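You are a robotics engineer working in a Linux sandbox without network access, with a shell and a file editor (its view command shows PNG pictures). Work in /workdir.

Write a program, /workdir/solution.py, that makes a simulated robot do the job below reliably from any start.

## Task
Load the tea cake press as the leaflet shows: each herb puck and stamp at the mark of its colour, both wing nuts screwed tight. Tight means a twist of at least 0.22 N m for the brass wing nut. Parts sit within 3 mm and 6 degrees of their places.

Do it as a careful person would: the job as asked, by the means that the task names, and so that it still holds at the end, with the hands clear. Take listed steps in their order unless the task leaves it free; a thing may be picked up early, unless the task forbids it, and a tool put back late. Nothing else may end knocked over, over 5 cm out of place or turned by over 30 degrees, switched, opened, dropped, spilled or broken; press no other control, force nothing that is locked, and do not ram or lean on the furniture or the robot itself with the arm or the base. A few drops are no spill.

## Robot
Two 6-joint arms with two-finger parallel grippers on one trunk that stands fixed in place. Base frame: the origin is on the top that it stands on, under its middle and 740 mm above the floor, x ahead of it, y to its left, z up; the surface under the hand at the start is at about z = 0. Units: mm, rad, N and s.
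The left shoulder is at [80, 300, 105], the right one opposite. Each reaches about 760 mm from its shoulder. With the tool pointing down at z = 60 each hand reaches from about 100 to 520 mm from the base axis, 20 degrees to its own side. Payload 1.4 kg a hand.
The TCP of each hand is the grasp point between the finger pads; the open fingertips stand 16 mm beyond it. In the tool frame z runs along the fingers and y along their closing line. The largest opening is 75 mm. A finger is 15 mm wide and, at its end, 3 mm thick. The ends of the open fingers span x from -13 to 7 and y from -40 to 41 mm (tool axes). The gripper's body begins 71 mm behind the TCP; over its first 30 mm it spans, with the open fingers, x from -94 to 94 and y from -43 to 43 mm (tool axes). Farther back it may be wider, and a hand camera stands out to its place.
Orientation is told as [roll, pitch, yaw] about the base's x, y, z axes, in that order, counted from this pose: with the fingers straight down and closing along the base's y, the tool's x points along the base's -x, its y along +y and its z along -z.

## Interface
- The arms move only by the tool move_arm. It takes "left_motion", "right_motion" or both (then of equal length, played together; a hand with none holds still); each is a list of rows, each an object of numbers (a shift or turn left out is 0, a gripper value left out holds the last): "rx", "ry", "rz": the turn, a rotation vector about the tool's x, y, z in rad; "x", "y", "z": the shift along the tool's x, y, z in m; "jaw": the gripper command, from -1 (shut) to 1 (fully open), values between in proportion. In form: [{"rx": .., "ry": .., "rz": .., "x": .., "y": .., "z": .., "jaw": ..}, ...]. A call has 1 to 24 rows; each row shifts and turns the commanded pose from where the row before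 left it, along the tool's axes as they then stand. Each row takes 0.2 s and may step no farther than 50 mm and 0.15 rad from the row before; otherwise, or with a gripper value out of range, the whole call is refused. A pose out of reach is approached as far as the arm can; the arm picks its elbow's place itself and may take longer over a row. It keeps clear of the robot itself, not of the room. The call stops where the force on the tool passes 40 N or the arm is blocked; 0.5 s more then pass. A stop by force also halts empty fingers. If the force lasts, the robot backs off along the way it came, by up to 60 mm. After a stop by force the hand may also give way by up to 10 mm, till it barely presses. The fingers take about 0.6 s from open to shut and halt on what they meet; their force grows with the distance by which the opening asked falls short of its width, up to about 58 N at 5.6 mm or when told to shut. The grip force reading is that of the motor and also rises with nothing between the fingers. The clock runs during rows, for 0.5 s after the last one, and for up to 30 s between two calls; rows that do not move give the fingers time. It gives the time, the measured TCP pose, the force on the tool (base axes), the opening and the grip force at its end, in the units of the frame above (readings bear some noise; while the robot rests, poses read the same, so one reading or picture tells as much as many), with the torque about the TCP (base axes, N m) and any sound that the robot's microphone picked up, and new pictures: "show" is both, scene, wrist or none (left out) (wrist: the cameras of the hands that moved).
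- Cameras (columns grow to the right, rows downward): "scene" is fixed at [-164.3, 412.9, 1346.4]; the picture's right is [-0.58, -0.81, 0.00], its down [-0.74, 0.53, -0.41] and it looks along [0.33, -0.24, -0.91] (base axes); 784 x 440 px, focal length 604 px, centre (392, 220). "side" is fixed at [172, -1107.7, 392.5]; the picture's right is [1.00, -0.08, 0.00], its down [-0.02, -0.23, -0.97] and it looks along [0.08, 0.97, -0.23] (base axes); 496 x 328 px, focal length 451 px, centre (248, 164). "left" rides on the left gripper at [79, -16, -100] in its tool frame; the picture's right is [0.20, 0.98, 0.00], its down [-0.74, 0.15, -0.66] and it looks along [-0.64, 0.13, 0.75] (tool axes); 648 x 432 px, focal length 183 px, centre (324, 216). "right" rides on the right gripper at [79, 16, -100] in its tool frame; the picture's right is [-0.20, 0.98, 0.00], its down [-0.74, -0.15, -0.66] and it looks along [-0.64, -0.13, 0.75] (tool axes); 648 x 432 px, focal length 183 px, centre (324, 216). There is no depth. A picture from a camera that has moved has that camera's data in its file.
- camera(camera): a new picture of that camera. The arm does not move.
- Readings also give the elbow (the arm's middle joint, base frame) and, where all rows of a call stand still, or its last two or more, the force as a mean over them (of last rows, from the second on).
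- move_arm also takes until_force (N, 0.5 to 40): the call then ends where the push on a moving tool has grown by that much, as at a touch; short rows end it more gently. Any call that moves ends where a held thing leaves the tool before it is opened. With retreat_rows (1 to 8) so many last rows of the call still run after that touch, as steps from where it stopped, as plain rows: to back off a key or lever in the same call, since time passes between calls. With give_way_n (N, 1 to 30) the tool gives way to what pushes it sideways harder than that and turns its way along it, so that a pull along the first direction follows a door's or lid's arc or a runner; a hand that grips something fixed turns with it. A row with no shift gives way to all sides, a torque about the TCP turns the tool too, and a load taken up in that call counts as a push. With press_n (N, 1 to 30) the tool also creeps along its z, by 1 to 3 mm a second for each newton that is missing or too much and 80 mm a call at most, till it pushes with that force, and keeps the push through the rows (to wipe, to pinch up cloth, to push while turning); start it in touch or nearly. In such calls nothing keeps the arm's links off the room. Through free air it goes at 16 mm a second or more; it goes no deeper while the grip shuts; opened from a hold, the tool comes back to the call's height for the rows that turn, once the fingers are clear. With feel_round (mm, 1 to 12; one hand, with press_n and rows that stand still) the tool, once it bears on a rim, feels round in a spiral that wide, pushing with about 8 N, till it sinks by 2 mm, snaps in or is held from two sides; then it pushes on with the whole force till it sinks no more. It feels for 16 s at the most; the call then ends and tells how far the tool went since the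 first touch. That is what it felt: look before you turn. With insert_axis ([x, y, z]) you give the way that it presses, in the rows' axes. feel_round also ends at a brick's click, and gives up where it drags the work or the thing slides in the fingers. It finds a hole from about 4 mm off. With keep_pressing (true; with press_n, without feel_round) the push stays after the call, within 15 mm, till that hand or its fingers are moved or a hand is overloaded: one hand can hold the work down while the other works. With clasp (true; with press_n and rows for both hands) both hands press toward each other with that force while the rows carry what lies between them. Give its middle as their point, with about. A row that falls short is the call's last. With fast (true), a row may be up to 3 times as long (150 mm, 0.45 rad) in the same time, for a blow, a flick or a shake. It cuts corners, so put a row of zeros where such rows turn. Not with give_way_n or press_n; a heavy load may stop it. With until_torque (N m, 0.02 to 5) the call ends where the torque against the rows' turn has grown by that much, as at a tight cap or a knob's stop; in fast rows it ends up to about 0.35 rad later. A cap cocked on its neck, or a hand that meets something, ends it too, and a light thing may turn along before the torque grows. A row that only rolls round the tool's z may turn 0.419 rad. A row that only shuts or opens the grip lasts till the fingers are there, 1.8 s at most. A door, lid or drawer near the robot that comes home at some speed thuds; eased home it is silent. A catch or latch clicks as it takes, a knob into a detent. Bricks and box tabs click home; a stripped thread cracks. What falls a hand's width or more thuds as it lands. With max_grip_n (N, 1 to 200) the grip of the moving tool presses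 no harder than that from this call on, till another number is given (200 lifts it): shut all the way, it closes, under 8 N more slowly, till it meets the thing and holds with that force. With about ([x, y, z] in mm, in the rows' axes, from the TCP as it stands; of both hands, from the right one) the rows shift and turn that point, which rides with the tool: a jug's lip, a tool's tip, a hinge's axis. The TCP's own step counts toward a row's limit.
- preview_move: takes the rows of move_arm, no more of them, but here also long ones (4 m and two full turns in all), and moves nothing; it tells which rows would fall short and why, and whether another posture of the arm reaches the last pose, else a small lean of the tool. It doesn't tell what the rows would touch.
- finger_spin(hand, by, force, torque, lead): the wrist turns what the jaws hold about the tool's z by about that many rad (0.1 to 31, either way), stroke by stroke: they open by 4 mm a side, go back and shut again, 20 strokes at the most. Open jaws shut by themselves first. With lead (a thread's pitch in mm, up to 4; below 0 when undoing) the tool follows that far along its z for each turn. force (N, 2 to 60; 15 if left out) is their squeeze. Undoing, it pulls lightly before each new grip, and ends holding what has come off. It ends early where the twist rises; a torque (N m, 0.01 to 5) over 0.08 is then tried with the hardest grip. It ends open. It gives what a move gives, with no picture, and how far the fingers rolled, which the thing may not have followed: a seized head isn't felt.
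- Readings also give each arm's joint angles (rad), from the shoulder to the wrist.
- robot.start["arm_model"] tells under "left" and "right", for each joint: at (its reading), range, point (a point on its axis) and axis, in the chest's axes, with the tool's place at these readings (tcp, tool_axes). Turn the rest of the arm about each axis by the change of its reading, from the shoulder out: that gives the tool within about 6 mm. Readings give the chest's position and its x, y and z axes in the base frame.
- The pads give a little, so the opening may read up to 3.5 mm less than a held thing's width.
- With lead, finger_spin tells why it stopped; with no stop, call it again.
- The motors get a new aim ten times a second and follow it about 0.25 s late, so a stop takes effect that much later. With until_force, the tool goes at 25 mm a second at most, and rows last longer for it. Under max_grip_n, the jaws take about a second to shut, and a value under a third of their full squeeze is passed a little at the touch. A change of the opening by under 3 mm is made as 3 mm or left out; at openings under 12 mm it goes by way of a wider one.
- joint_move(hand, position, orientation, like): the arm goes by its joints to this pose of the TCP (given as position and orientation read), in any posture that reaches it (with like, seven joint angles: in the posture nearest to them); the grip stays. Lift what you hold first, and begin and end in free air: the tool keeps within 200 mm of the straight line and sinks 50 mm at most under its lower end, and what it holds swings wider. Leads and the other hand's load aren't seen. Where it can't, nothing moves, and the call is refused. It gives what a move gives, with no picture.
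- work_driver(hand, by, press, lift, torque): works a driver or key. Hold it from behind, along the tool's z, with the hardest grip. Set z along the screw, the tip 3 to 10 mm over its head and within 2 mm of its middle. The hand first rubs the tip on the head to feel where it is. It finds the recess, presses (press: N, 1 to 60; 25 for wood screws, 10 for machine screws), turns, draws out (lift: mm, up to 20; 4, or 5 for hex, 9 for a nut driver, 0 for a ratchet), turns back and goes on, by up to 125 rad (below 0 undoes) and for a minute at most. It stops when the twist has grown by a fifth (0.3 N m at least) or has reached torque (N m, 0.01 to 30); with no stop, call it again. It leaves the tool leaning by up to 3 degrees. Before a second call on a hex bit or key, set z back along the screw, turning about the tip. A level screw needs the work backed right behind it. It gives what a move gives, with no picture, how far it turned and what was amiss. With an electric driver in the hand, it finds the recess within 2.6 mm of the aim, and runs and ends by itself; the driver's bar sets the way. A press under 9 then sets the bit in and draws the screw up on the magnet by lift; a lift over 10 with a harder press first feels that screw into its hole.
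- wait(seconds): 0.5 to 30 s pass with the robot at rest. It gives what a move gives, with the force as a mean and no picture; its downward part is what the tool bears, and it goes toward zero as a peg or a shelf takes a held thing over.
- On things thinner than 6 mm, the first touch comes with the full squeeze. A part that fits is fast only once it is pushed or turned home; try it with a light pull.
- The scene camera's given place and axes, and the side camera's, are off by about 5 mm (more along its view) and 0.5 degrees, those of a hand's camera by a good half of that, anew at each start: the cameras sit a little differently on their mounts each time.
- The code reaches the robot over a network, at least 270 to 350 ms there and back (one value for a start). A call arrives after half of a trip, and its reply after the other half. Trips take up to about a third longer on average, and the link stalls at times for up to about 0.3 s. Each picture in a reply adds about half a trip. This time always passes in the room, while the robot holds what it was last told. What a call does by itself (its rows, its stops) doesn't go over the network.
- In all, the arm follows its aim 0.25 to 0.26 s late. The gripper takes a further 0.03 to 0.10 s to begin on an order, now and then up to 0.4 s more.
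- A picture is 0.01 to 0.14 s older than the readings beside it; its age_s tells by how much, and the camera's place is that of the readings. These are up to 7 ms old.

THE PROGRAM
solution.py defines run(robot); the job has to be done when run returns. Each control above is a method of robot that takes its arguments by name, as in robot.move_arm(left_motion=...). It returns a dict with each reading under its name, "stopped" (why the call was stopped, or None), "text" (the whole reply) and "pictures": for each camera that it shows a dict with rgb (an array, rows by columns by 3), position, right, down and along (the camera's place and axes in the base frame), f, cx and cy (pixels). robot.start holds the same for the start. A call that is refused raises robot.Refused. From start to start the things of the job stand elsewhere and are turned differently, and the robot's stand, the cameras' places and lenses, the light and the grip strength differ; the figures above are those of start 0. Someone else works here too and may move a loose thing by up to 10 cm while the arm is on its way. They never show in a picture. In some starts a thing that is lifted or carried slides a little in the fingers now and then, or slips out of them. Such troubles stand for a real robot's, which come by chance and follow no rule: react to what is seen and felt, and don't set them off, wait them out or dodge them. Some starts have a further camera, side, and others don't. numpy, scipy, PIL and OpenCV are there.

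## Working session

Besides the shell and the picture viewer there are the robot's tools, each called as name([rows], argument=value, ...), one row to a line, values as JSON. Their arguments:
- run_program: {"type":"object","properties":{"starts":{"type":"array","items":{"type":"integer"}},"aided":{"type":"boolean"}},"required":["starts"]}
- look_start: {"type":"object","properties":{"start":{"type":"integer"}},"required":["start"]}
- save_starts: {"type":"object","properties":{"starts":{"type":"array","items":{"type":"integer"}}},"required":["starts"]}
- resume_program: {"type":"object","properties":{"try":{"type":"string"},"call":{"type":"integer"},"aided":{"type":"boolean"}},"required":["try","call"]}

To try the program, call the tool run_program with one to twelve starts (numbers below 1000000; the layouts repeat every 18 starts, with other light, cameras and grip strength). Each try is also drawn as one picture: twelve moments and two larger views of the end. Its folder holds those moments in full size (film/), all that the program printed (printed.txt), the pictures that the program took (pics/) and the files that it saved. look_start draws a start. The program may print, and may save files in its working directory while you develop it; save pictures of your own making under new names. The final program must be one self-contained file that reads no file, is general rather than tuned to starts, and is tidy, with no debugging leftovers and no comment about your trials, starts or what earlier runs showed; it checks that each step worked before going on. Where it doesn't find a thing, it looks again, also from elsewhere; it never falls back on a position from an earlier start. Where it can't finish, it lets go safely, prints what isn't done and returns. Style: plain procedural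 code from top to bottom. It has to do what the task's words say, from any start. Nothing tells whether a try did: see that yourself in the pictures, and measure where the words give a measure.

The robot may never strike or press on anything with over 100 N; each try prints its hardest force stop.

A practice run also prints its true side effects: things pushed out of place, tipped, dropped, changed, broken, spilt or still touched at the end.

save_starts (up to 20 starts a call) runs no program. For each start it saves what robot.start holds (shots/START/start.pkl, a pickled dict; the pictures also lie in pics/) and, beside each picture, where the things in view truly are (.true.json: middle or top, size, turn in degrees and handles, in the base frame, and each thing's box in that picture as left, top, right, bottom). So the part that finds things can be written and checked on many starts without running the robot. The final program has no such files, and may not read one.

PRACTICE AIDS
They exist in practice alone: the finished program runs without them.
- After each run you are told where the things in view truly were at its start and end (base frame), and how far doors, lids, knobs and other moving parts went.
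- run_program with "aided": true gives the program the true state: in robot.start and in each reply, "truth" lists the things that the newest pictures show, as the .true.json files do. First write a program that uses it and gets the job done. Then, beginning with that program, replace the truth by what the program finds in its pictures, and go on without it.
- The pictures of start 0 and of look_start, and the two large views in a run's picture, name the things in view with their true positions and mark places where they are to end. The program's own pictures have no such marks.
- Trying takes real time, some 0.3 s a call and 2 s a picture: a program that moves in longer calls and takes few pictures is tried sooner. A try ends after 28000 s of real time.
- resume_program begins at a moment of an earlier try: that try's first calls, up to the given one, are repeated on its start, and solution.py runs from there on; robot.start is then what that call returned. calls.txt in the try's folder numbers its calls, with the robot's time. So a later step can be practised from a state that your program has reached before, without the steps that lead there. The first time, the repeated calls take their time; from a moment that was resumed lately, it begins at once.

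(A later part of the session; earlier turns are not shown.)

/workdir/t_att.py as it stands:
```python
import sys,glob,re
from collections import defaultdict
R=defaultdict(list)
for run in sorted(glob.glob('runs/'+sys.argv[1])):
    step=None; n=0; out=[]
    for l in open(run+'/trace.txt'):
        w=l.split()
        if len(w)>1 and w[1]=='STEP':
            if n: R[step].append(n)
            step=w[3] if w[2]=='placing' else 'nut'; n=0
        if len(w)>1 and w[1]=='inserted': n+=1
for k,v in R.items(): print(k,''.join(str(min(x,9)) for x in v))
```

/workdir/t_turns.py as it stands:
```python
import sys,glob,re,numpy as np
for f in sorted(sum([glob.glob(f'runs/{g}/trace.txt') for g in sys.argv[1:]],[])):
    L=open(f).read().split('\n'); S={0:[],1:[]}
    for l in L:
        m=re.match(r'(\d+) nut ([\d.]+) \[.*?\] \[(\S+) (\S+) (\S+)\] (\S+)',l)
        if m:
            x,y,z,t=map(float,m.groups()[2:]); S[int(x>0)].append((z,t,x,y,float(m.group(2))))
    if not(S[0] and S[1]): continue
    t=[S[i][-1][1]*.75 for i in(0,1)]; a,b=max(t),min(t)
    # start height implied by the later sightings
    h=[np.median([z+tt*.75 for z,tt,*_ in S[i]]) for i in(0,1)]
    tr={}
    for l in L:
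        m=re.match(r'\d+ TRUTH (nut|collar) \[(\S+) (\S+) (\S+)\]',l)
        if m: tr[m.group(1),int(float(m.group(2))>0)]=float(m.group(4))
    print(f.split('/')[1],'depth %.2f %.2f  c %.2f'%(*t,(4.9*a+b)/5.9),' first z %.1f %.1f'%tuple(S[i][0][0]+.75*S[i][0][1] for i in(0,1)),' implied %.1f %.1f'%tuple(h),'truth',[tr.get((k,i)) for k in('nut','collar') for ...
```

run_program(starts=[200,201,202,203,204,205,206,207,208,209,210,211])

```text
start 200: the program ran to its end; ended at 893 s after 393 calls; force stops 0; side effects: none; picture: runs/034_start200/film.png
truly, at the start (base frame, mm): press bed middle [257.0, 182.0, 59.0], turned 135.0 degrees; mould ring middle [242.0, 566.0, 25.0], turned 9.0 degrees; hawthorn puck middle [318.0, 437.0, 16.0], turned -169.0 degrees; red stamp middle [319.0, -144.0, 27.0], turned -20.0 degrees; mould ring middle [236.0, 495.0, 25.0], turned -83.0 degrees; chrysanthemum puck middle [296.0, 586.0, 16.0], turned -83.0 degrees; yellow stamp middle [338.0, -222.0, 27.0], turned -95.0 degrees; mould ring middle [246.0, 412.0, 25.0], turned -83.0 degrees; mint puck middle [314.0, 513.0, 16.0], turned -34.0 degrees; green stamp middle [364.0, -67.0, 27.0], turned 142.0 degrees; press beam middle [368.0, 511.0, 15.0], turned -83.0 degrees; black collar middle [292.0, -92.0, 15.0], turned 70.0 degrees; black collar middle [209.0, -164.0, 15.0], turned 155.0 degrees; brass wing nut middle [263.0, -44.0, 20.0], turned 175.0 degrees; brass wing nut middle [264.0, -235.0, 20.0], turned 39.0 degrees; mould board middle [296.0, 502.0, 6.0], turned -83.0 degrees
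truly, at the end (base frame, mm): press bed middle [257.0, 182.0, 59.0], turned 135.0 degrees; mould ring middle [220.0, 220.0, 35.0], turned -96.0 degrees; hawthorn puck middle [296.0, 142.0, 32.0], turned 106.0 degrees; red stamp middle [296.0, 143.0, 59.0], turned -5.0 degrees; mould ring middle [296.0, 143.0, 35.0], turned -56.0 degrees; chrysanthemum puck middle [257.0, 181.0, 32.0], turned -169.0 degrees; yellow stamp middle [258.0, 181.0, 59.0], turned 31.0 degrees; mould ring middle [258.0, 181.0, 35.0], turned -29.0 degrees; mint puck middle [221.0, 220.0, 32.0], turned -102.0 degrees; green stamp middle [220.0, 220.0, 58.0], turned 162.0 degrees; press beam middle [257.0, 182.0, 85.0], turned 135.0 degrees; black collar middle [328.0, 109.0, 99.0], turned 106.0 degrees; black collar middle [186.0, 254.0, 98.0], turned -71.0 degrees; brass wing nut middle [185.0, 254.0, 117.0], turned 56.0 degrees; brass wing nut middle [329.0, 109.0, 118.0], turned -168.0 degrees; mould board middle [296.0, 502.0, 6.0], turned -83.0 degrees
The press is loaded and both wing nuts are tight.
calls 393 pics 141 real 1009 s cpu 43 clock 893.0

start 201: the program ran to its end; ended at 965 s after 438 calls; force stops 0; side effects: none; picture: runs/034_start201/film.png
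truly, at the start (base frame, mm): press bed middle [279.0, 140.0, 59.0], turned -3.0 degrees; mould ring middle [234.0, 441.0, 25.0], turned -90.0 degrees; hawthorn puck middle [305.0, 275.0, 16.0], turned -90.0 degrees; red stamp middle [367.0, -192.0, 27.0], turned -95.0 degrees; mould ring middle [234.0, 358.0, 25.0], turned -90.0 degrees; chrysanthemum puck middle [307.0, 460.0, 16.0], turned 160.0 degrees; yellow stamp middle [311.0, -324.0, 27.0], turned 49.0 degrees; mould ring middle [234.0, 275.0, 25.0], turned -90.0 degrees; mint puck middle [307.0, 367.0, 16.0], turned 77.0 degrees; green stamp middle [341.0, -138.0, 27.0], turned -90.0 degrees; press beam middle [367.0, 358.0, 15.0], turned -90.0 degrees; black collar middle [277.0, -213.0, 15.0], turned -128.0 degrees; black collar middle [404.0, -239.0, 7.0], turned 180.0 degrees; brass wing nut middle [283.0, -105.0, 20.0], turned 150.0 degrees; brass wing nut middle [236.0, -307.0, 20.0], turned 102.0 degrees; mould board middle [294.0, 358.0, 6.0], turned -90.0 degrees
truly, at the end (base frame, mm): press bed middle [279.0, 140.0, 59.0], turned -3.0 degrees; mould ring middle [333.0, 138.0, 35.0], turned -124.0 degrees; hawthorn puck middle [226.0, 144.0, 32.0], turned -125.0 degrees; red stamp middle [226.0, 143.0, 59.0], turned -115.0 degrees; mould ring middle [226.0, 143.0, 35.0], turned -152.0 degrees; chrysanthemum puck middle [279.0, 141.0, 32.0], turned 55.0 degrees; yellow stamp middle [279.0, 141.0, 59.0], turned 126.0 degrees; mould ring middle [279.0, 140.0, 35.0], turned -123.0 degrees; mint puck middle [333.0, 138.0, 32.0], turned 62.0 degrees; green stamp middle [334.0, 138.0, 58.0], turned -70.0 degrees; press beam middle [279.0, 140.0, 85.0], turned 177.0 degrees; black collar middle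 [178.0, 146.0, 99.0], turned 104.0 degrees; black collar middle [381.0, 135.0, 98.0], turned -90.0 degrees; brass wing nut middle [381.0, 134.0, 117.0], turned 36.0 degrees; brass wing nut middle [178.0, 146.0, 118.0], turned -7.0 degrees; mould board middle [294.0, 358.0, 6.0], turned -90.0 degrees
Mishap at 355 s: the collar did not go in.
The press is loaded and both wing nuts are tight.
calls 438 pics 172 real 1166 s cpu 54 clock 964.4

start 202: the program ran to its end; ended at 899 s after 396 calls; force stops 0; side effects: none; picture: runs/034_start202/film.png
truly, at the start (base frame, mm): press bed middle [333.0, 181.0, 59.0], turned 79.0 degrees; mould ring middle [243.0, 550.0, 25.0], turned -74.0 degrees; hawthorn puck middle [357.0, 410.0, 16.0], turned -74.0 degrees; red stamp middle [346.0, -130.0, 27.0], turned -178.0 degrees; mould ring middle [267.0, 486.0, 25.0], turned -173.0 degrees; chrysanthemum puck middle [320.0, 544.0, 16.0], turned 98.0 degrees; yellow stamp middle [325.0, -227.0, 27.0], turned -31.0 degrees; mould ring middle [289.0, 390.0, 25.0], turned -74.0 degrees; mint puck middle [338.0, 480.0, 16.0], turned 72.0 degrees; green stamp middle [374.0, -58.0, 27.0], turned 7.0 degrees; press beam middle [393.0, 507.0, 15.0], turned -74.0 degrees; black collar middle [262.0, -127.0, 15.0], turned -91.0 degrees; black collar middle [274.0, -184.0, 15.0], turned -37.0 degrees; brass wing nut middle [282.0, -62.0, 20.0], turned -160.0 degrees; brass wing nut middle [226.0, -259.0, 20.0], turned 120.0 degrees; mould board middle [323.0, 487.0, 6.0], turned -74.0 degrees
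truly, at the end (base frame, mm): press bed middle [333.0, 181.0, 59.0], turned 79.0 degrees; mould ring middle [343.0, 233.0, 35.0], turned 136.0 degrees; hawthorn puck middle [323.0, 127.0, 32.0], turned -78.0 degrees; red stamp middle [323.0, 127.0, 59.0], turned -136.0 degrees; mould ring middle [333.0, 181.0, 35.0], turned 151.0 degrees; chrysanthemum puck middle [333.0, 180.0, 32.0], turned 29.0 degrees; yellow stamp middle [333.0, 181.0, 59.0], turned 70.0 degrees; mould ring middle [323.0, 127.0, 35.0], turned -74.0 degrees; mint puck middle [344.0, 233.0, 32.0], turned 2.0 degrees; green stamp middle [343.0, 233.0, 59.0], turned 87.0 degrees; press beam middle [333.0, 181.0, 85.0], turned 79.0 degrees; black collar middle [352.0, 281.0, 98.0], turned -24.0 degrees; black collar middle [313.0, 81.0, 99.0], turned -8.0 degrees; brass wing nut middle [352.0, 281.0, 117.0], turned 70.0 degrees; brass wing nut middle [314.0, 80.0, 118.0], turned -54.0 degrees; mould board middle [323.0, 487.0, 6.0], turned -74.0 degrees
The press is loaded and both wing nuts are tight.
calls 396 pics 145 real 1065 s cpu 45 clock 898.9

start 203: the program ran to its end; ended at 955 s after 429 calls; force stops 0; side effects: none; picture: runs/034_start203/film.png
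truly, at the start (base frame, mm): press bed middle [234.0, 87.0, 59.0], turned 159.0 degrees; mould ring middle [281.0, 481.0, 25.0], turned -105.0 degrees; hawthorn puck middle [324.0, 324.0, 16.0], turned 78.0 degrees; red stamp middle [309.0, -235.0, 27.0], turned 26.0 degrees; mould ring middle [259.0, 401.0, 25.0], turned -105.0 degrees; chrysanthemum puck middle [342.0, 469.0, 16.0], turned 85.0 degrees; yellow stamp middle [346.0, -286.0, 27.0], turned -83.0 degrees; mould ring middle [237.0, 321.0, 25.0], turned -105.0 degrees; mint puck middle [327.0, 382.0, 16.0], turned -105.0 degrees; green stamp middle [303.0, -134.0, 27.0], turned -57.0 degrees; press beam middle [387.0, 366.0, 15.0], turned -105.0 degrees; black collar middle [215.0, -196.0, 15.0], turned 96.0 degrees; black collar middle [362.0, -232.0, 15.0], turned -86.0 degrees; brass wing nut middle [236.0, -106.0, 20.0], turned -5.0 degrees; brass wing nut middle [284.0, -292.0, 20.0], turned 15.0 degrees; mould board middle [317.0, 385.0, 6.0], turned -105.0 degrees
truly, at the end (base frame, mm): press bed middle [234.0, 87.0, 59.0], turned 159.0 degrees; mould ring middle [234.0, 87.0, 35.0], turned 61.0 degrees; hawthorn puck middle [284.0, 68.0, 32.0], turned 97.0 degrees; red stamp middle [284.0, 69.0, 59.0], turned 179.0 degrees; mould ring middle [284.0, 68.0, 35.0], turned 83.0 degrees; chrysanthemum puck middle [233.0, 87.0, 32.0], turned 4.0 degrees; yellow stamp middle [233.0, 87.0, 59.0], turned -115.0 degrees; mould ring middle [183.0, 106.0, 35.0], turned -129.0 degrees; mint puck middle [184.0, 106.0, 32.0], turned -175.0 degrees; green stamp middle [183.0, 106.0, 58.0], turned -53.0 degrees; press beam middle [233.0, 88.0, 85.0], turned 159.0 degrees; black collar middle [329.0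, 50.0, 99.0], turned 138.0 degrees; black collar middle [139.0, 124.0, 98.0], turned -105.0 degrees; brass wing nut middle [329.0, 50.0, 118.0], turned -29.0 degrees; brass wing nut middle [139.0, 124.0, 117.0], turned -159.0 degrees; mould board middle [317.0, 385.0, 6.0], turned -105.0 degrees
The press is loaded and both wing nuts are tight.
calls 429 pics 156 real 1157 s cpu 52 clock 954.3

start 204: the program ran to its end; ended at 925 s after 396 calls; force stops 0; side effects: none; picture: runs/034_start204/film.png
truly, at the start (base frame, mm): press bed middle [271.0, 82.0, 59.0], turned -161.0 degrees; mould ring middle [181.0, 495.0, 25.0], turned -90.0 degrees; hawthorn puck middle [252.0, 329.0, 16.0], turned -90.0 degrees; red stamp middle [283.0, -155.0, 27.0], turned -87.0 degrees; mould ring middle [176.0, 431.0, 25.0], turned -113.0 degrees; chrysanthemum puck middle [252.0, 495.0, 16.0], turned -90.0 degrees; yellow stamp middle [305.0, -209.0, 27.0], turned 86.0 degrees; mould ring middle [181.0, 329.0, 25.0], turned -90.0 degrees; mint puck middle [252.0, 412.0, 16.0], turned -90.0 degrees; green stamp middle [262.0, -84.0, 27.0], turned 23.0 degrees; press beam middle [314.0, 412.0, 15.0], turned -90.0 degrees; black collar middle [191.0, -132.0, 15.0], turned -87.0 degrees; black collar middle [250.0, -274.0, 15.0], turned -18.0 degrees; brass wing nut middle [188.0, -69.0, 20.0], turned -177.0 degrees; brass wing nut middle [198.0, -249.0, 20.0], turned -177.0 degrees; mould board middle [241.0, 412.0, 6.0], turned -90.0 degrees
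truly, at the end (base frame, mm): press bed middle [271.0, 82.0, 59.0], turned -161.0 degrees; mould ring middle [220.0, 66.0, 35.0], turned -127.0 degrees; hawthorn puck middle [323.0, 99.0, 32.0], turned -81.0 degrees; red stamp middle [322.0, 100.0, 59.0], turned -5.0 degrees; mould ring middle [271.0, 82.0, 35.0], turned 63.0 degrees; chrysanthemum puck middle [271.0, 81.0, 32.0], turned -176.0 degrees; yellow stamp middle [271.0, 82.0, 59.0], turned -133.0 degrees; mould ring middle [322.0, 100.0, 35.0], turned 133.0 degrees; mint puck middle [220.0, 65.0, 32.0], turned -166.0 degrees; green stamp middle [220.0, 66.0, 58.0], turned 155.0 degrees; press beam middle [271.0, 82.0, 85.0], turned -161.0 degrees; black collar middle [367.0, 114.0, 99.0], turned 110.0 degrees; black collar middle [174.0, 49.0, 98.0], turned -20.0 degrees; brass wing nut middle [174.0, 50.0, 117.0], turned 0.0 degrees; brass wing nut middle [367.0, 114.0, 118.0], turned 20.0 degrees; mould board middle [241.0, 412.0, 6.0], turned -90.0 degrees
Mishap at 623 s: the nut slipped out of the fingers.
The press is loaded and both wing nuts are tight.
calls 396 pics 145 real 1024 s cpu 62 clock 924.5

start 205: the program ran to its end; ended at 907 s after 410 calls; force stops 0; side effects: none; picture: runs/034_start205/film.png
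truly, at the start (base frame, mm): press bed middle [311.0, 202.0, 59.0], turned 18.0 degrees; mould ring middle [236.0, 539.0, 25.0], turned -81.0 degrees; hawthorn puck middle [326.0, 357.0, 16.0], turned 52.0 degrees; red stamp middle [365.0, -97.0, 27.0], turned 67.0 degrees; mould ring middle [249.0, 457.0, 25.0], turned -81.0 degrees; chrysanthemum puck middle [298.0, 533.0, 16.0], turned -26.0 degrees; yellow stamp middle [376.0, -184.0, 27.0], turned -119.0 degrees; mould ring middle [263.0, 376.0, 25.0], turned -81.0 degrees; mint puck middle [320.0, 469.0, 16.0], turned -81.0 degrees; green stamp middle [369.0, -1.0, 27.0], turned -7.0 degrees; press beam middle [381.0, 479.0, 15.0], turned -81.0 degrees; black collar middle [263.0, -219.0, 7.0], turned 56.0 degrees; black collar middle [329.0, -39.0, 15.0], turned -94.0 degrees; brass wing nut middle [274.0, 4.0, 20.0], turned 90.0 degrees; brass wing nut middle [275.0, -138.0, 20.0], turned 2.0 degrees; mould board middle [309.0, 467.0, 6.0], turned -81.0 degrees
truly, at the end (base frame, mm): press bed middle [311.0, 202.0, 59.0], turned 18.0 degrees; mould ring middle [362.0, 219.0, 35.0], turned -116.0 degrees; hawthorn puck middle [259.0, 185.0, 32.0], turned 104.0 degrees; red stamp middle [259.0, 186.0, 59.0], turned 89.0 degrees; mould ring middle [311.0, 202.0, 35.0], turned -144.0 degrees; chrysanthemum puck middle [310.0, 202.0, 32.0], turned -83.0 degrees; yellow stamp middle [312.0, 202.0, 59.0], turned -34.0 degrees; mould ring middle [259.0, 186.0, 35.0], turned -131.0 degrees; mint puck middle [362.0, 220.0, 32.0], turned -106.0 degrees; green stamp middle [362.0, 220.0, 59.0], turned -6.0 degrees; press beam middle [310.0, 203.0, 85.0], turned -162.0 degrees; black collar middle [408.0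, 233.0, 98.0], turned -123.0 degrees; black collar middle [213.0, 171.0, 99.0], turned -86.0 degrees; brass wing nut middle [408.0, 234.0, 117.0], turned 65.0 degrees; brass wing nut middle [214.0, 171.0, 118.0], turned 9.0 degrees; mould board middle [309.0, 467.0, 6.0], turned -81.0 degrees
Mishap at 219 s: the stamp slipped out of the fingers.
The press is loaded and both wing nuts are tight.
calls 410 pics 148 real 1040 s cpu 51 clock 907.2

start 206: the program ran to its end; ended at 1006 s after 451 calls; force stops 0; side effects: none; picture: runs/034_start206/film.png
truly, at the start (base frame, mm): press bed middle [218.0, 80.0, 59.0], turned -25.0 degrees; mould ring middle [181.0, 445.0, 25.0], turned -90.0 degrees; hawthorn puck middle [246.0, 297.0, 16.0], turned 17.0 degrees; red stamp middle [271.0, -236.0, 27.0], turned -73.0 degrees; mould ring middle [179.0, 340.0, 25.0], turned -1.0 degrees; chrysanthemum puck middle [259.0, 429.0, 16.0], turned -37.0 degrees; yellow stamp middle [299.0, -317.0, 27.0], turned -86.0 degrees; mould ring middle [172.0, 255.0, 25.0], turned -56.0 degrees; mint puck middle [252.0, 362.0, 16.0], turned -90.0 degrees; green stamp middle [265.0, -142.0, 27.0], turned 82.0 degrees; press beam middle [314.0, 362.0, 15.0], turned -90.0 degrees; black collar middle [169.0, -218.0, 15.0], turned -9.0 degrees; black collar middle [278.0, -356.0, 15.0], turned 4.0 degrees; brass wing nut middle [176.0, -133.0, 20.0], turned 167.0 degrees; brass wing nut middle [207.0, -307.0, 20.0], turned -130.0 degrees; stamp board middle [243.0, -240.0, 6.0], turned -86.0 degrees
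truly, at the end (base frame, mm): press bed middle [218.0, 80.0, 59.0], turned -25.0 degrees; mould ring middle [218.0, 80.0, 35.0], turned 154.0 degrees; hawthorn puck middle [170.0, 103.0, 32.0], turned -50.0 degrees; red stamp middle [169.0, 102.0, 59.0], turned -123.0 degrees; mould ring middle [169.0, 102.0, 35.0], turned -106.0 degrees; chrysanthemum puck middle [219.0, 80.0, 32.0], turned -121.0 degrees; yellow stamp middle [218.0, 81.0, 59.0], turned -23.0 degrees; mould ring middle [267.0, 57.0, 35.0], turned -87.0 degrees; mint puck middle [267.0, 57.0, 32.0], turned -135.0 degrees; green stamp middle [267.0, 57.0, 58.0], turned 126.0 degrees; press beam middle [217.0, 80.0, 85.0], turned 155.0 degrees; black collar middle [126.0, 124.0, 99.0], turned -61.0 degrees; black collar middle [310.0, 37.0, 98.0], turned 44.0 degrees; brass wing nut middle [310.0, 37.0, 117.0], turned -160.0 degrees; brass wing nut middle [125.0, 123.0, 118.0], turned -31.0 degrees; mould board middle [241.0, 362.0, 6.0], turned -90.0 degrees
The press is loaded and both wing nuts are tight.
calls 451 pics 151 real 1106 s cpu 56 clock 1005.8

start 207: the program ran to its end; ended at 918 s after 389 calls; force stops 0; side effects: none; picture: runs/034_start207/film.png
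truly, at the start (base frame, mm): press bed middle [240.0, 153.0, 59.0], turned 170.0 degrees; mould ring middle [224.0, 546.0, 25.0], turned -86.0 degrees; hawthorn puck middle [306.0, 385.0, 16.0], turned -86.0 degrees; red stamp middle [359.0, -113.0, 27.0], turned 178.0 degrees; mould ring middle [230.0, 463.0, 25.0], turned -86.0 degrees; chrysanthemum puck middle [295.0, 551.0, 16.0], turned -86.0 degrees; yellow stamp middle [328.0, -206.0, 27.0], turned -15.0 degrees; mould ring middle [235.0, 381.0, 25.0], turned -86.0 degrees; mint puck middle [283.0, 497.0, 16.0], turned -78.0 degrees; green stamp middle [317.0, -29.0, 27.0], turned -143.0 degrees; press beam middle [363.0, 472.0, 15.0], turned -86.0 degrees; black collar middle [207.0, -92.0, 15.0], turned 111.0 degrees; black collar middle [302.0, -94.0, 15.0], turned 79.0 degrees; brass wing nut middle [206.0, -10.0, 20.0], turned 159.0 degrees; brass wing nut middle [263.0, -207.0, 20.0], turned -173.0 degrees; mould board middle [290.0, 467.0, 6.0], turned -86.0 degrees
truly, at the end (base frame, mm): press bed middle [240.0, 153.0, 59.0], turned 170.0 degrees; mould ring middle [187.0, 162.0, 35.0], turned -154.0 degrees; hawthorn puck middle [295.0, 143.0, 32.0], turned -117.0 degrees; red stamp middle [294.0, 143.0, 59.0], turned -140.0 degrees; mould ring middle [240.0, 153.0, 35.0], turned 80.0 degrees; yellow stamp middle [241.0, 153.0, 59.0], turned 14.0 degrees; mould ring middle [293.0, 143.0, 35.0], turned 118.0 degrees; green stamp middle [187.0, 162.0, 59.0], turned -113.0 degrees; press beam middle [239.0, 153.0, 85.0], turned 170.0 degrees; black collar middle [340.0, 134.0, 99.0], turned 70.0 degrees; black collar middle [139.0, 171.0, 98.0], turned 153.0 degrees; brass wing nut middle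 [139.0, 171.0, 117.0], turned 43.0 degrees; brass wing nut middle [340.0, 135.0, 118.0], turned -27.0 degrees; mould board middle [290.0, 467.0, 6.0], turned -86.0 degrees; stamp board middle [292.0, -113.0, 6.0], turned -83.0 degrees
Mishap at 374 s: the nut is not where or how it was.
Mishap at 393 s: the nut is not where or how it was.
The press is loaded and both wing nuts are tight.
calls 389 pics 142 real 1046 s cpu 57 clock 917.9

start 208: the program ran to its end; ended at 796 s after 367 calls; force stops 0; side effects: none; picture: runs/034_start208/film.png
truly, at the start (base frame, mm): press bed middle [280.0, 177.0, 59.0], turned -7.0 degrees; mould ring middle [224.0, 559.0, 25.0], turned 43.0 degrees; hawthorn puck middle [310.0, 426.0, 16.0], turned -7.0 degrees; red stamp middle [373.0, -119.0, 27.0], turned 10.0 degrees; mould ring middle [231.0, 466.0, 25.0], turned -86.0 degrees; chrysanthemum puck middle [297.0, 553.0, 16.0], turned -86.0 degrees; yellow stamp middle [304.0, -217.0, 27.0], turned -84.0 degrees; mould ring middle [237.0, 383.0, 25.0], turned -86.0 degrees; mint puck middle [306.0, 501.0, 16.0], turned -67.0 degrees; green stamp middle [364.0, -43.0, 27.0], turned -104.0 degrees; press beam middle [364.0, 474.0, 15.0], turned -86.0 degrees; black collar middle [295.0, -57.0, 15.0], turned 85.0 degrees; black collar middle [275.0, -147.0, 15.0], turned 91.0 degrees; brass wing nut middle [305.0, -14.0, 20.0], turned 148.0 degrees; brass wing nut middle [236.0, -187.0, 20.0], turned 166.0 degrees; mould board middle [291.0, 470.0, 6.0], turned -86.0 degrees
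truly, at the end (base frame, mm): press bed middle [280.0, 177.0, 59.0], turned -7.0 degrees; mould ring middle [334.0, 170.0, 35.0], turned -24.0 degrees; hawthorn puck middle [226.0, 184.0, 32.0], turned -70.0 degrees; red stamp middle [227.0, 184.0, 59.0], turned 48.0 degrees; mould ring middle [280.0, 177.0, 35.0], turned -179.0 degrees; chrysanthemum puck middle [279.0, 177.0, 32.0], turned -166.0 degrees; yellow stamp middle [281.0, 177.0, 59.0], turned -106.0 degrees; mould ring middle [227.0, 184.0, 35.0], turned -154.0 degrees; mint puck middle [334.0, 171.0, 32.0], turned -114.0 degrees; green stamp middle [334.0, 170.0, 58.0], turned -166.0 degrees; press beam middle [280.0, 177.0, 85.0], turned 173.0 degrees; black collar middle [382.0, 165.0, 98.0], turned 130.0 degrees; black collar middle [180.0, 189.0, 99.0], turned -7.0 degrees; brass wing nut middle [382.0, 165.0, 117.0], turned 35.0 degrees; brass wing nut middle [179.0, 189.0, 118.0], turned 168.0 degrees; mould board middle [291.0, 470.0, 6.0], turned -86.0 degrees
Mishap at 33 s: the ring is not where or how it was.
The press is loaded and both wing nuts are tight.
calls 367 pics 143 real 970 s cpu 43 clock 795.4

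start 209: the program ran to its end; ended at 974 s after 555 calls; force stops 0; side effects: none; picture: runs/034_start209/film.png
truly, at the start (base frame, mm): press bed middle [171.0, 103.0, 59.0], turned 179.0 degrees; mould ring middle [208.0, 464.0, 25.0], turned -101.0 degrees; hawthorn puck middle [247.0, 287.0, 16.0], turned -101.0 degrees; red stamp middle [286.0, -140.0, 27.0], turned -98.0 degrees; mould ring middle [202.0, 400.0, 25.0], turned 154.0 degrees; chrysanthemum puck middle [278.0, 450.0, 16.0], turned -101.0 degrees; yellow stamp middle [304.0, -202.0, 27.0], turned 108.0 degrees; mould ring middle [177.0, 300.0, 25.0], turned -101.0 degrees; mint puck middle [262.0, 369.0, 16.0], turned -101.0 degrees; green stamp middle [306.0, -44.0, 27.0], turned -18.0 degrees; press beam middle [323.0, 357.0, 15.0], turned -101.0 degrees; black collar middle [156.0, -145.0, 15.0], turned -50.0 degrees; black collar middle [245.0, -234.0, 15.0], turned -67.0 degrees; brass wing nut middle [202.0, -83.0, 20.0], turned -139.0 degrees; brass wing nut middle [144.0, -269.0, 14.0], turned 36.0 degrees; press leaflet middle [503.0, -133.0, 133.0], turned -91.0 degrees
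truly, at the end (base frame, mm): press bed middle [171.0, 103.0, 59.0], turned 179.0 degrees; mould ring middle [117.0, 104.0, 35.0], turned -145.0 degrees; hawthorn puck middle [226.0, 103.0, 32.0], turned -93.0 degrees; red stamp middle [226.0, 102.0, 59.0], turned -35.0 degrees; mould ring middle [171.0, 104.0, 35.0], turned -47.0 degrees; chrysanthemum puck middle [171.0, 102.0, 32.0], turned 166.0 degrees; yellow stamp middle [171.0, 104.0, 59.0], turned -96.0 degrees; mould ring middle [226.0, 102.0, 35.0], turned 119.0 degrees; mint puck middle [117.0, 105.0, 32.0], turned 176.0 degrees; green stamp middle [116.0, 104.0, 58.0], turned 40.0 degrees; press beam middle [172.0, 103.0, 85.0], turned 179.0 degrees; black collar middle [70.0, 106.0, 98.0], turned 8.0 degrees; black collar middle [274.0, 100.0, 99.0], turned 178.0 degrees; brass wing nut middle [273.0, 101.0, 118.0], turned -7.0 degrees; brass wing nut middle [69.0, 106.0, 117.0], turned 164.0 degrees; mould board middle [251.0, 371.0, 6.0], turned -101.0 degrees
Mishap at 637 s: the fingers missed the nut.
The press is loaded and both wing nuts are tight.
calls 555 pics 154 real 1126 s cpu 67 clock 973.4

start 210: the program ran to its end; ended at 1077 s after 491 calls; force stops 0; side effects: none; picture: runs/034_start210/film.png
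truly, at the start (base frame, mm): press bed middle [336.0, 160.0, 59.0], turned -129.0 degrees; mould ring middle [249.0, 529.0, 25.0], turned 44.0 degrees; hawthorn puck middle [314.0, 372.0, 16.0], turned -90.0 degrees; red stamp middle [322.0, -120.0, 27.0], turned 16.0 degrees; mould ring middle [243.0, 455.0, 25.0], turned -90.0 degrees; chrysanthemum puck middle [310.0, 528.0, 16.0], turned -2.0 degrees; yellow stamp middle [347.0, -178.0, 27.0], turned -124.0 degrees; mould ring middle [243.0, 372.0, 25.0], turned -90.0 degrees; mint puck middle [318.0, 427.0, 16.0], turned -105.0 degrees; green stamp middle [331.0, -41.0, 27.0], turned -84.0 degrees; press beam middle [376.0, 455.0, 15.0], turned -90.0 degrees; black collar middle [254.0, -138.0, 15.0], turned 102.0 degrees; black collar middle [213.0, -139.0, 15.0], turned 116.0 degrees; brass wing nut middle [244.0, -25.0, 20.0], turned -77.0 degrees; brass wing nut middle [256.0, -190.0, 20.0], turned 65.0 degrees; mould board middle [303.0, 455.0, 6.0], turned -90.0 degrees
truly, at the end (base frame, mm): press bed middle [336.0, 160.0, 59.0], turned -129.0 degrees; mould ring middle [336.0, 161.0, 35.0], turned -92.0 degrees; hawthorn puck middle [369.0, 201.0, 32.0], turned 145.0 degrees; red stamp middle [370.0, 202.0, 59.0], turned 91.0 degrees; mould ring middle [370.0, 202.0, 35.0], turned 144.0 degrees; chrysanthemum puck middle [337.0, 161.0, 32.0], turned -67.0 degrees; yellow stamp middle [336.0, 161.0, 59.0], turned -40.0 degrees; mould ring middle [302.0, 119.0, 35.0], turned -70.0 degrees; mint puck middle [302.0, 119.0, 32.0], turned -138.0 degrees; green stamp middle [303.0, 119.0, 59.0], turned -56.0 degrees; press beam middle [336.0, 161.0, 85.0], turned 50.0 degrees; black collar middle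 [272.0, 82.0, 99.0], turned 49.0 degrees; black collar middle [401.0, 239.0, 98.0], turned 105.0 degrees; brass wing nut middle [272.0, 81.0, 118.0], turned 118.0 degrees; brass wing nut middle [401.0, 239.0, 117.0], turned 2.0 degrees; mould board middle [303.0, 455.0, 6.0], turned -90.0 degrees
Mishap at 58 s: the ring is not where or how it was.
Mishap at 999 s: the nut does not go down its thread.
The press is loaded and both wing nuts are tight.
calls 491 pics 171 real 1189 s cpu 56 clock 1076.7

start 211: the program ran to its end; ended at 967 s after 419 calls; force stops 0; side effects: none; picture: runs/034_start211/film.png
truly, at the start (base frame, mm): press bed middle [224.0, 89.0, 59.0], turned 144.0 degrees; mould ring middle [252.0, 449.0, 25.0], turned -158.0 degrees; hawthorn puck middle [332.0, 319.0, 16.0], turned -78.0 degrees; red stamp middle [270.0, -210.0, 27.0], turned -33.0 degrees; mould ring middle [246.0, 386.0, 25.0], turned -78.0 degrees; chrysanthemum puck middle [307.0, 506.0, 16.0], turned 90.0 degrees; yellow stamp middle [369.0, -246.0, 27.0], turned 134.0 degrees; mould ring middle [263.0, 304.0, 25.0], turned -78.0 degrees; mint puck middle [315.0, 400.0, 16.0], turned -78.0 degrees; green stamp middle [282.0, -136.0, 27.0], turned 26.0 degrees; press beam middle [376.0, 413.0, 15.0], turned -78.0 degrees; black collar middle [221.0, -142.0, 15.0], turned -76.0 degrees; black collar middle [215.0, -231.0, 15.0], turned 34.0 degrees; brass wing nut middle [222.0, -82.0, 20.0], turned 1.0 degrees; brass wing nut middle [228.0, -279.0, 20.0], turned -165.0 degrees; mould board middle [305.0, 398.0, 6.0], turned -78.0 degrees
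truly, at the end (base frame, mm): press bed middle [224.0, 89.0, 59.0], turned 144.0 degrees; mould ring middle [180.0, 121.0, 35.0], turned 118.0 degrees; hawthorn puck middle [268.0, 57.0, 32.0], turned -133.0 degrees; red stamp middle [267.0, 57.0, 59.0], turned 136.0 degrees; mould ring middle [224.0, 89.0, 35.0], turned 55.0 degrees; chrysanthemum puck middle [224.0, 90.0, 32.0], turned -23.0 degrees; yellow stamp middle [224.0, 89.0, 59.0], turned 110.0 degrees; mould ring middle [268.0, 57.0, 35.0], turned 119.0 degrees; mint puck middle [179.0, 121.0, 32.0], turned -157.0 degrees; green stamp middle [180.0, 121.0, 59.0], turned -65.0 degrees; press beam middle [223.0, 88.0, 85.0], turned 144.0 degrees; black collar middle [140.0, 149.0, 98.0], turned 36.0 degrees; black collar middle [307.0, 29.0, 99.0], turned 175.0 degrees; brass wing nut middle [307.0, 30.0, 118.0], turned -48.0 degrees; brass wing nut middle [141.0, 149.0, 117.0], turned -163.0 degrees; mould board middle [305.0, 398.0, 6.0], turned -78.0 degrees
Mishap at 112 s: the puck is not where or how it was.
Mishap at 117 s: the puck is not where or how it was.
Mishap at 276 s: the stamp slipped out of the fingers.
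Mishap at 311 s: the stamp slipped out of the fingers.
The press is loaded and both wing nuts are tight.
calls 419 pics 147 real 1091 s cpu 57 clock 967.0
```

```bash
cd /workdir; python t_att.py '034*'; python t_turns.py '034*'; awk '/STEP screwing on nut 2/{f=1} f' runs/034_start210/trace.txt | grep -E "^[0-9]+ (nut|M|MISHAP|STEP|inserted|held|sits) |until_torque" | cut -c1-190 | head -100
```

```text
ring 111111111111111111111111111111111111
puck 111111111111111111111111111111111111
stamp 111111111111111111111111111111111111
beam 111111111111
collar 117111111111111111212111
nut 111111111111111111111111
034_start200 depth 8.98 9.62  c 9.51  first z 115.1 115.0  implied 115.6 115.7 truth [None, None, None, None] tight
034_start201 depth 8.99 9.55  c 9.46  first z 115.7 114.3  implied 115.6 114.8 truth [None, None, None, None] tight
034_start202 depth 9.02 9.50  c 9.41  first z 115.2 114.6  implied 115.0 114.3 truth [None, None, None, None] tight
034_start203 depth 8.98 9.59  c 9.49  first z 115.0 115.3  implied 115.7 114.7 truth [None, None, None, None] tight
034_start204 depth 8.91 9.53  c 9.43  first z 114.9 113.8  implied 115.3 114.8 truth [None, None, None, None] tight
034_start205 depth 8.99 9.51  c 9.42  first z 115.9 114.5  implied 115.6 114.5 truth [None, None, None, None] tight
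034_start206 depth 9.02 9.51  c 9.43  first z 115.8 114.9  implied 115.3 115.1 truth [None, None, None, None] tight
034_start207 depth 9.02 9.54  c 9.45  first z 114.8 114.8  implied 114.7 116.0 truth [None, None, None, None] tight
034_start208 depth 9.02 9.55  c 9.46  first z 116.3 114.5  implied 115.4 114.8 truth [None, None, None, None] tight
034_start209 depth 8.98 9.52  c 9.43  first z 114.7 114.5  implied 116.0 114.6 truth [None, None, None, None] tight
034_start210 depth 9.75 8.45  c 9.53  first z 113.9 113.2  implied 116.1 113.9 truth [None, None, None, None] tight
034_start211 depth 8.99 9.52  c 9.43  first z 115.0 114.8  implied 115.0 115.7 truth [None, None, None, None] tight
279 STEP screwing on nut 2 660.10
288 held nut 0.55 1.00 0.67 [-0.0 -0.0 0.1 | -0.1 0.2 0.2]
302 held nut 0.51 1.00 0.66 [0.6 0.0 0.3 | -0.0 0.3 0.5]
303 held nut 0.52 1.00 0.67 [0.6 -0.0 0.3 | 0.0 0.6 0.5]
304 held nut 0.55 1.00 0.66 [0.6 0.0 0.2 | 0.0 0.4 0.4]
304 inserted 0.71 -1.10 [0.0 0.0 0.0]
306 > move_arm left 6 {'until_torque': 0.25} [279.8 98.9 130.6] F [-2.6 2.0 6.7] Mz 0.09 gap 18.60 51.70 
308 nut 0.60 [0.1 0.1 -0.0 | -0.0 -0.1 -0.2] [102.5 -0.6 113.0] 0.22 0.17
312 > move_arm left 4 {'until_torque': 0.15, 'fast': True} [281.6 96.2 133.1] F [2.0 -1.6 4.5] Mz 0.07 gap 19.00 25.50 
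314 nut 0.62 [0.3 -0.1 0.7 | -0.0 0.0 1.4] [102.8 -0.7 113.5] 0.53 0.40
318 > move_arm left 12 {'until_torque': 0.15, 'fast': True} [281.2 95.9 131.9] F [2.0 -2.0 0.9] Mz 0.07 gap 19.00 25.60 
320 nut 0.61 [0.5 -0.0 -0.7 | -0.1 0.0 1.8] [102.3 -0.7 112.1] 1.54 1.16
324 > move_arm left 12 {'until_torque': 0.15, 'fast': True} [281.7 96.0 131.7] F [1.6 -1.7 5.2] Mz 0.06 gap 19.00 25.30 
326 nut 0.62 [-0.0 -0.1 0.2 | 0.1 -0.0 0.7] [102.2 -0.8 111.5] 2.55 1.92
330 > move_arm left 12 {'until_torque': 0.15, 'fast': True} [280.9 95.7 129.8] F [-2.6 2.6 1.1] Mz 0.02 gap 19.00 25.70 
332 nut 0.61 [-0.1 -0.1 0.0 | -0.0 -0.0 1.5] [102.3 -0.7 110.7] 3.56 2.67
335 > move_arm left 12 {'until_torque': 0.15, 'fast': True} [282.0 96.4 129.9] F [0.7 -2.0 0.5] Mz 0.06 gap 19.00 25.30 
337 nut 0.61 [0.3 -0.0 0.2 | 0.1 -0.0 0.8] [102.6 -0.8 110.2] 4.57 3.43
340 > move_arm left 12 {'until_torque': 0.15, 'fast': True} [281.5 96.6 129.2] F [-2.7 2.2 -0.4] Mz 0.06 gap 19.00 22.00 
342 nut 0.59 [0.2 -0.0 -0.1 | -0.1 0.0 1.5] [102.4 -0.7 109.4] 5.57 4.18
345 > move_arm left 12 {'until_torque': 0.15, 'fast': True} [282.2 96.4 127.8] F [-0.5 -0.2 1.0] Mz 0.08 gap 19.00 25.00 
347 nut 0.58 [-0.2 -0.1 -0.1 | -0.0 -0.0 1.6] [102.2 -0.8 108.5] 6.58 4.94
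350 > move_arm left 12 {'until_torque': 0.15, 'fast': True} [281.0 95.6 127.4] F [-0.8 -0.1 0.6] Mz 0.09 gap 19.00 26.00 
352 nut 0.63 [0.1 -0.1 -0.0 | -0.1 0.0 0.6] [102.2 -0.7 107.7] 7.59 5.69
355 > move_arm left 12 {'until_torque': 0.15, 'fast': True} [282.1 96.7 125.9] F [-3.4 3.0 0.4] Mz 0.08 gap 19.00 22.30 
357 nut 0.55 [0.0 0.1 0.2 | 0.1 0.0 1.2] [102.2 -0.6 107.1] 8.60 6.45
360 > move_arm left 12 {'until_torque': 0.15, 'fast': True} [281.2 95.8 125.6] F [0.6 -0.4 0.3] Mz 0.09 gap 19.00 25.20 
362 nut 0.58 [-0.0 -0.2 0.3 | -0.1 -0.0 1.3] [102.2 -0.4 106.6] 9.60 7.20
365 > move_arm left 12 {'until_torque': 0.15, 'fast': True} [281.5 96.1 125.5] F [1.4 -1.3 1.4] Mz -0.10 gap 19.00 25.70 stopped in row 12 (left hand): the torque grew by the amount asked; t
367 nut 0.52 [0.1 0.2 0.0 | 0.0 -0.0 2.0] [102.3 -0.2 105.9] 10.58 7.93
370 > move_arm left 13 {'until_torque': 0.15, 'fast': True} [276.1 93.8 125.1] F [-2.2 2.5 -0.1] Mz -0.13 gap 19.00 25.60 stopped in row 3 (left hand): the torque grew by the amount asked; t
372 nut 0.53 [0.2 0.1 0.5 | 0.0 -0.0 -0.1] [102.6 -0.1 106.4] 10.65 7.98
375 > move_arm left 12 {'until_torque': 0.15, 'fast': True} [276.4 94.9 125.0] F [-1.3 2.1 0.4] Mz -0.11 gap 19.00 25.60 stopped in row 3 (left hand): the torque grew by the amount asked; th
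377 nut 0.57 [-0.4 0.1 -0.6 | -0.0 -0.0 0.5] [102.2 0.1 105.6] 10.73 8.05
380 > move_arm left 11 {'until_torque': 0.15, 'fast': True} [276.4 95.2 124.9] F [-2.2 1.9 -0.3] Mz -0.10 gap 19.00 22.00 stopped in row 2 (left hand): the torque grew by the amount asked; t
382 nut 0.55 [0.1 0.2 0.5 | -0.0 -0.0 0.8] [102.4 0.2 106.1] 10.76 8.07
385 > move_arm left 11 {'until_torque': 0.15, 'fast': True} [276.3 95.1 125.1] F [-0.7 0.9 0.1] Mz -0.10 gap 19.00 25.30 stopped in row 2 (left hand): the torque grew by the amount asked; th
387 nut 0.57 [-0.5 -0.1 -0.4 | 0.0 -0.0 0.1] [101.9 0.5 105.6] 10.79 8.09
390 > move_arm left 10 {'until_torque': 0.15, 'fast': True} [277.2 95.7 124.2] F [-1.0 1.4 0.4] Mz -0.09 gap 19.00 25.30 stopped in row 2 (left hand): the torque grew by the amount asked; th
392 nut 0.60 [-0.6 -0.0 -0.5 | 0.0 0.0 0.7] [101.4 0.9 105.1] 10.82 8.11
395 > move_arm left 10 {'until_torque': 0.15, 'fast': True} [277.1 95.7 123.4] F [-2.3 3.6 0.3] Mz -0.18 gap 19.00 25.30 stopped in row 2 (left hand): the torque grew by the amount asked; th
397 nut 0.60 [0.4 -0.3 0.5 | 0.0 0.0 -0.1] [101.5 0.4 105.6] 10.85 8.14
400 > move_arm left 10 {'until_torque': 0.15, 'fast': True} [277.6 95.2 125.4] F [-1.1 3.1 -0.7] Mz -0.15 gap 19.00 26.10 stopped in row 2 (left hand): the torque grew by the amount asked; t
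402 nut 0.60 [0.1 -0.0 0.1 | 0.1 0.0 -0.3] [101.6 0.3 105.8] 10.87 8.15
405 > move_arm left 9 {'until_torque': 0.15, 'fast': True} [278.0 96.5 124.1] F [-2.8 1.9 -0.1] Mz -0.10 gap 19.00 25.80 stopped in row 2 (left hand): the torque grew by the amount asked; th
407 nut 0.60 [0.2 0.2 0.2 | 0.0 -0.0 0.8] [101.8 0.3 106.0] 10.90 8.18
410 > move_arm left 9 {'until_torque': 0.15, 'fast': True} [277.7 96.1 124.0] F [-1.4 1.1 -0.3] Mz -0.09 gap 19.00 25.10 stopped in row 2 (left hand): the torque grew by the amount asked; th
412 nut 0.59 [0.1 0.1 0.2 | 0.0 -0.0 0.4] [101.9 0.2 106.2] 10.92 8.19
415 > move_arm left 9 {'until_torque': 0.15, 'fast': True} [276.7 95.8 123.1] F [-2.8 4.4 -0.2] Mz -0.22 gap 19.00 25.90 stopped in row 2 (left hand): the torque grew by the amount asked; th
417 nut 0.60 [0.4 -0.0 0.5 | 0.0 0.0 0.4] [102.1 -0.1 106.7] 10.95 8.21
420 > move_arm left 8 {'until_torque': 0.15, 'fast': True} [277.0 97.1 124.7] F [-0.4 0.9 0.6] Mz -0.13 gap 19.00 26.00 stopped in row 2 (left hand): the torque grew by the amount asked; the
422 nut 0.57 [0.2 -0.0 0.0 | -0.1 0.0 1.1] [102.2 -0.4 106.7] 10.97 8.23
425 > move_arm left 8 {'until_torque': 0.15, 'fast': True} [277.8 96.7 124.4] F [-2.0 2.7 -0.2] Mz -0.07 gap 19.00 25.80 stopped in row 2 (left hand): the torque grew by the amount asked; th
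427 nut 0.62 [-0.9 -0.2 -0.6 | -0.0 0.0 0.7] [101.7 0.4 106.2] 10.99 8.02
430 > move_arm left 8 {'until_torque': 0.15, 'fast': True} [277.5 96.6 124.4] F [2.1 -0.9 2.0] Mz -0.23 gap 19.00 25.50 stopped in row 2 (left hand): the torque grew by the amount asked; the
432 nut 0.60 [-0.0 0.0 -0.1 | 0.0 -0.0 0.9] [101.7 0.4 106.1] 11.01 8.04
435 > move_arm left 8 {'until_torque': 0.15, 'fast': True} [277.9 96.7 124.6] F [-1.8 2.0 0.4] Mz -0.18 gap 19.00 21.00 stopped in row 2 (left hand): the torque grew by the amount asked; the
437 nut 0.55 [0.2 0.1 0.2 | 0.0 -0.0 -0.2] [101.8 0.2 106.2] 11.03 8.28
440 > move_arm left 8 {'until_torque': 0.15, 'fast': True} [277.2 96.5 125.0] F [-1.3 1.9 -0.5] Mz -0.12 gap 19.00 21.50 stopped in row 2 (left hand): the torque grew by the amount asked; th
442 nut 0.58 [-0.3 -0.1 -0.1 | 0.0 0.0 0.1] [101.6 0.5 106.1] 11.05 8.29
442 MISHAP the nut does not go down its thread
444 nut 0.60 [0.8 0.0 0.7 | -0.0 0.0 0.1] [101.9 -0.3 106.8] 11.05 8.29
445 nut 0.54 [-0.6 -0.2 -0.6 | -0.0 0.0 0.2] [101.6 0.3 106.2] 11.05 8.29
448 > move_arm left 7 {'until_torque': 0.15, 'fast': True} [278.5 96.8 124.0] F [2.1 -0.4 2.1] Mz -0.25 gap 19.00 26.20 stopped in row 2 (left hand): the torque grew by the amount asked; the
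450 nut 0.55 [-0.9 0.0 -0.5 | 0.0 -0.0 0.4] [101.5 1.2 105.6] 11.07 8.30
450 STEP tightening nut 2 to 0.25 N m 1012.80
453 > move_arm left 20 {'until_torque': 0.21} [278.2 96.3 123.5] F [0.1 1.3 0.2] Mz -0.06 gap 18.60 52.10 stopped in row 3 (left hand): the torque grew by the amount asked; the commanded pos
454 M 0.31 11.09
456 nut 0.60 [0.7 -0.1 0.6 | 0.0 -0.0 0.6] [101.5 0.5 106.2] 11.09 8.32
456 STEP tightening nut 1 to 0.45 N m 1021.30
457 nut 0.44 [-0.6 -0.9 -0.0 | 0.0 -0.1 0.4] [-101.6 -0.9 106.4] 12.97 8.85
458 nut 0.50 [-0.5 -0.2 -0.6 | 0.0 -0.0 0.6] [-102.0 -0.7 105.8] 12.97 8.90
461 > move_arm left 19 {'until_torque': 0.21} [398.6 243.4 121.7] F [-1.6 1.7 0.6] Mz -0.01 gap 18.60 52.40 stopped in row 2 (left hand): the torque grew by the amount asked; the commanded p
462 M 0.49 12.98
464 nut 0.42 [-1.2 -0.2 -0.9 | 0.1 -0.0 1.1] [-102.9 0.1 104.9] 12.98 8.92
464 STEP tightening nut 2 to 0.45 N m 1034.60
465 nut 0.65 [0.5 0.1 0.2 | -0.0 0.1 0.8] [101.7 -0.0 106.4] 11.09 8.32
466 nut 0.56 [-0.2 -0.0 -0.1 | 0.0 -0.0 -0.6] [101.6 0.2 106.4] 11.09 8.32
469 > move_arm left 19 {'until_torque': 0.21} [278.1 97.2 124.0] F [-0.6 1.9 0.0] Mz -0.17 gap 18.60 51.60 stopped in row 2 (left hand): the torque grew by the amount asked; the commanded po
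470 M 0.18 11.11
471 M 0.38 11.13
472 M 0.18 11.14
473 M 0.28 11.16
474 M 0.30 11.18
475 M 0.33 11.20
476 M 0.31 11.22
477 M 0.44 11.24
478 M 0.48 11.26
480 nut 0.63 [-0.4 0.3 -0.7 | 0.1 -0.0 1.7] [102.0 0.4 105.5] 11.26 8.44
480 STEP tightening nut 1 to 0.45 N m 1056.80
481 nut 0.46 [1.2 0.5 0.9 | 0.1 -0.0 0.6] [-101.7 -0.5 105.9] 12.98 9.53
482 nut 0.51 [0.2 -0.2 0.2 | 0.1 -0.1 -0.0] [-101.7 -0.8 106.0] 12.98 9.53
485 > move_arm left 19 {'until_torque': 0.21} [398.8 244.1 122.2] F [-1.8 1.2 0.0] Mz -0.06 gap 18.60 51.80 stopped in row 2 (left hand): the torque grew by the amount asked; the commanded p
486 M 0.32 12.99
487 M 0.65 13.00
489 nut 0.49 [-0.4 -0.2 -0.2 | 0.1 -0.0 3.1] [-102.1 -0.6 105.9] 13.00 9.51
```

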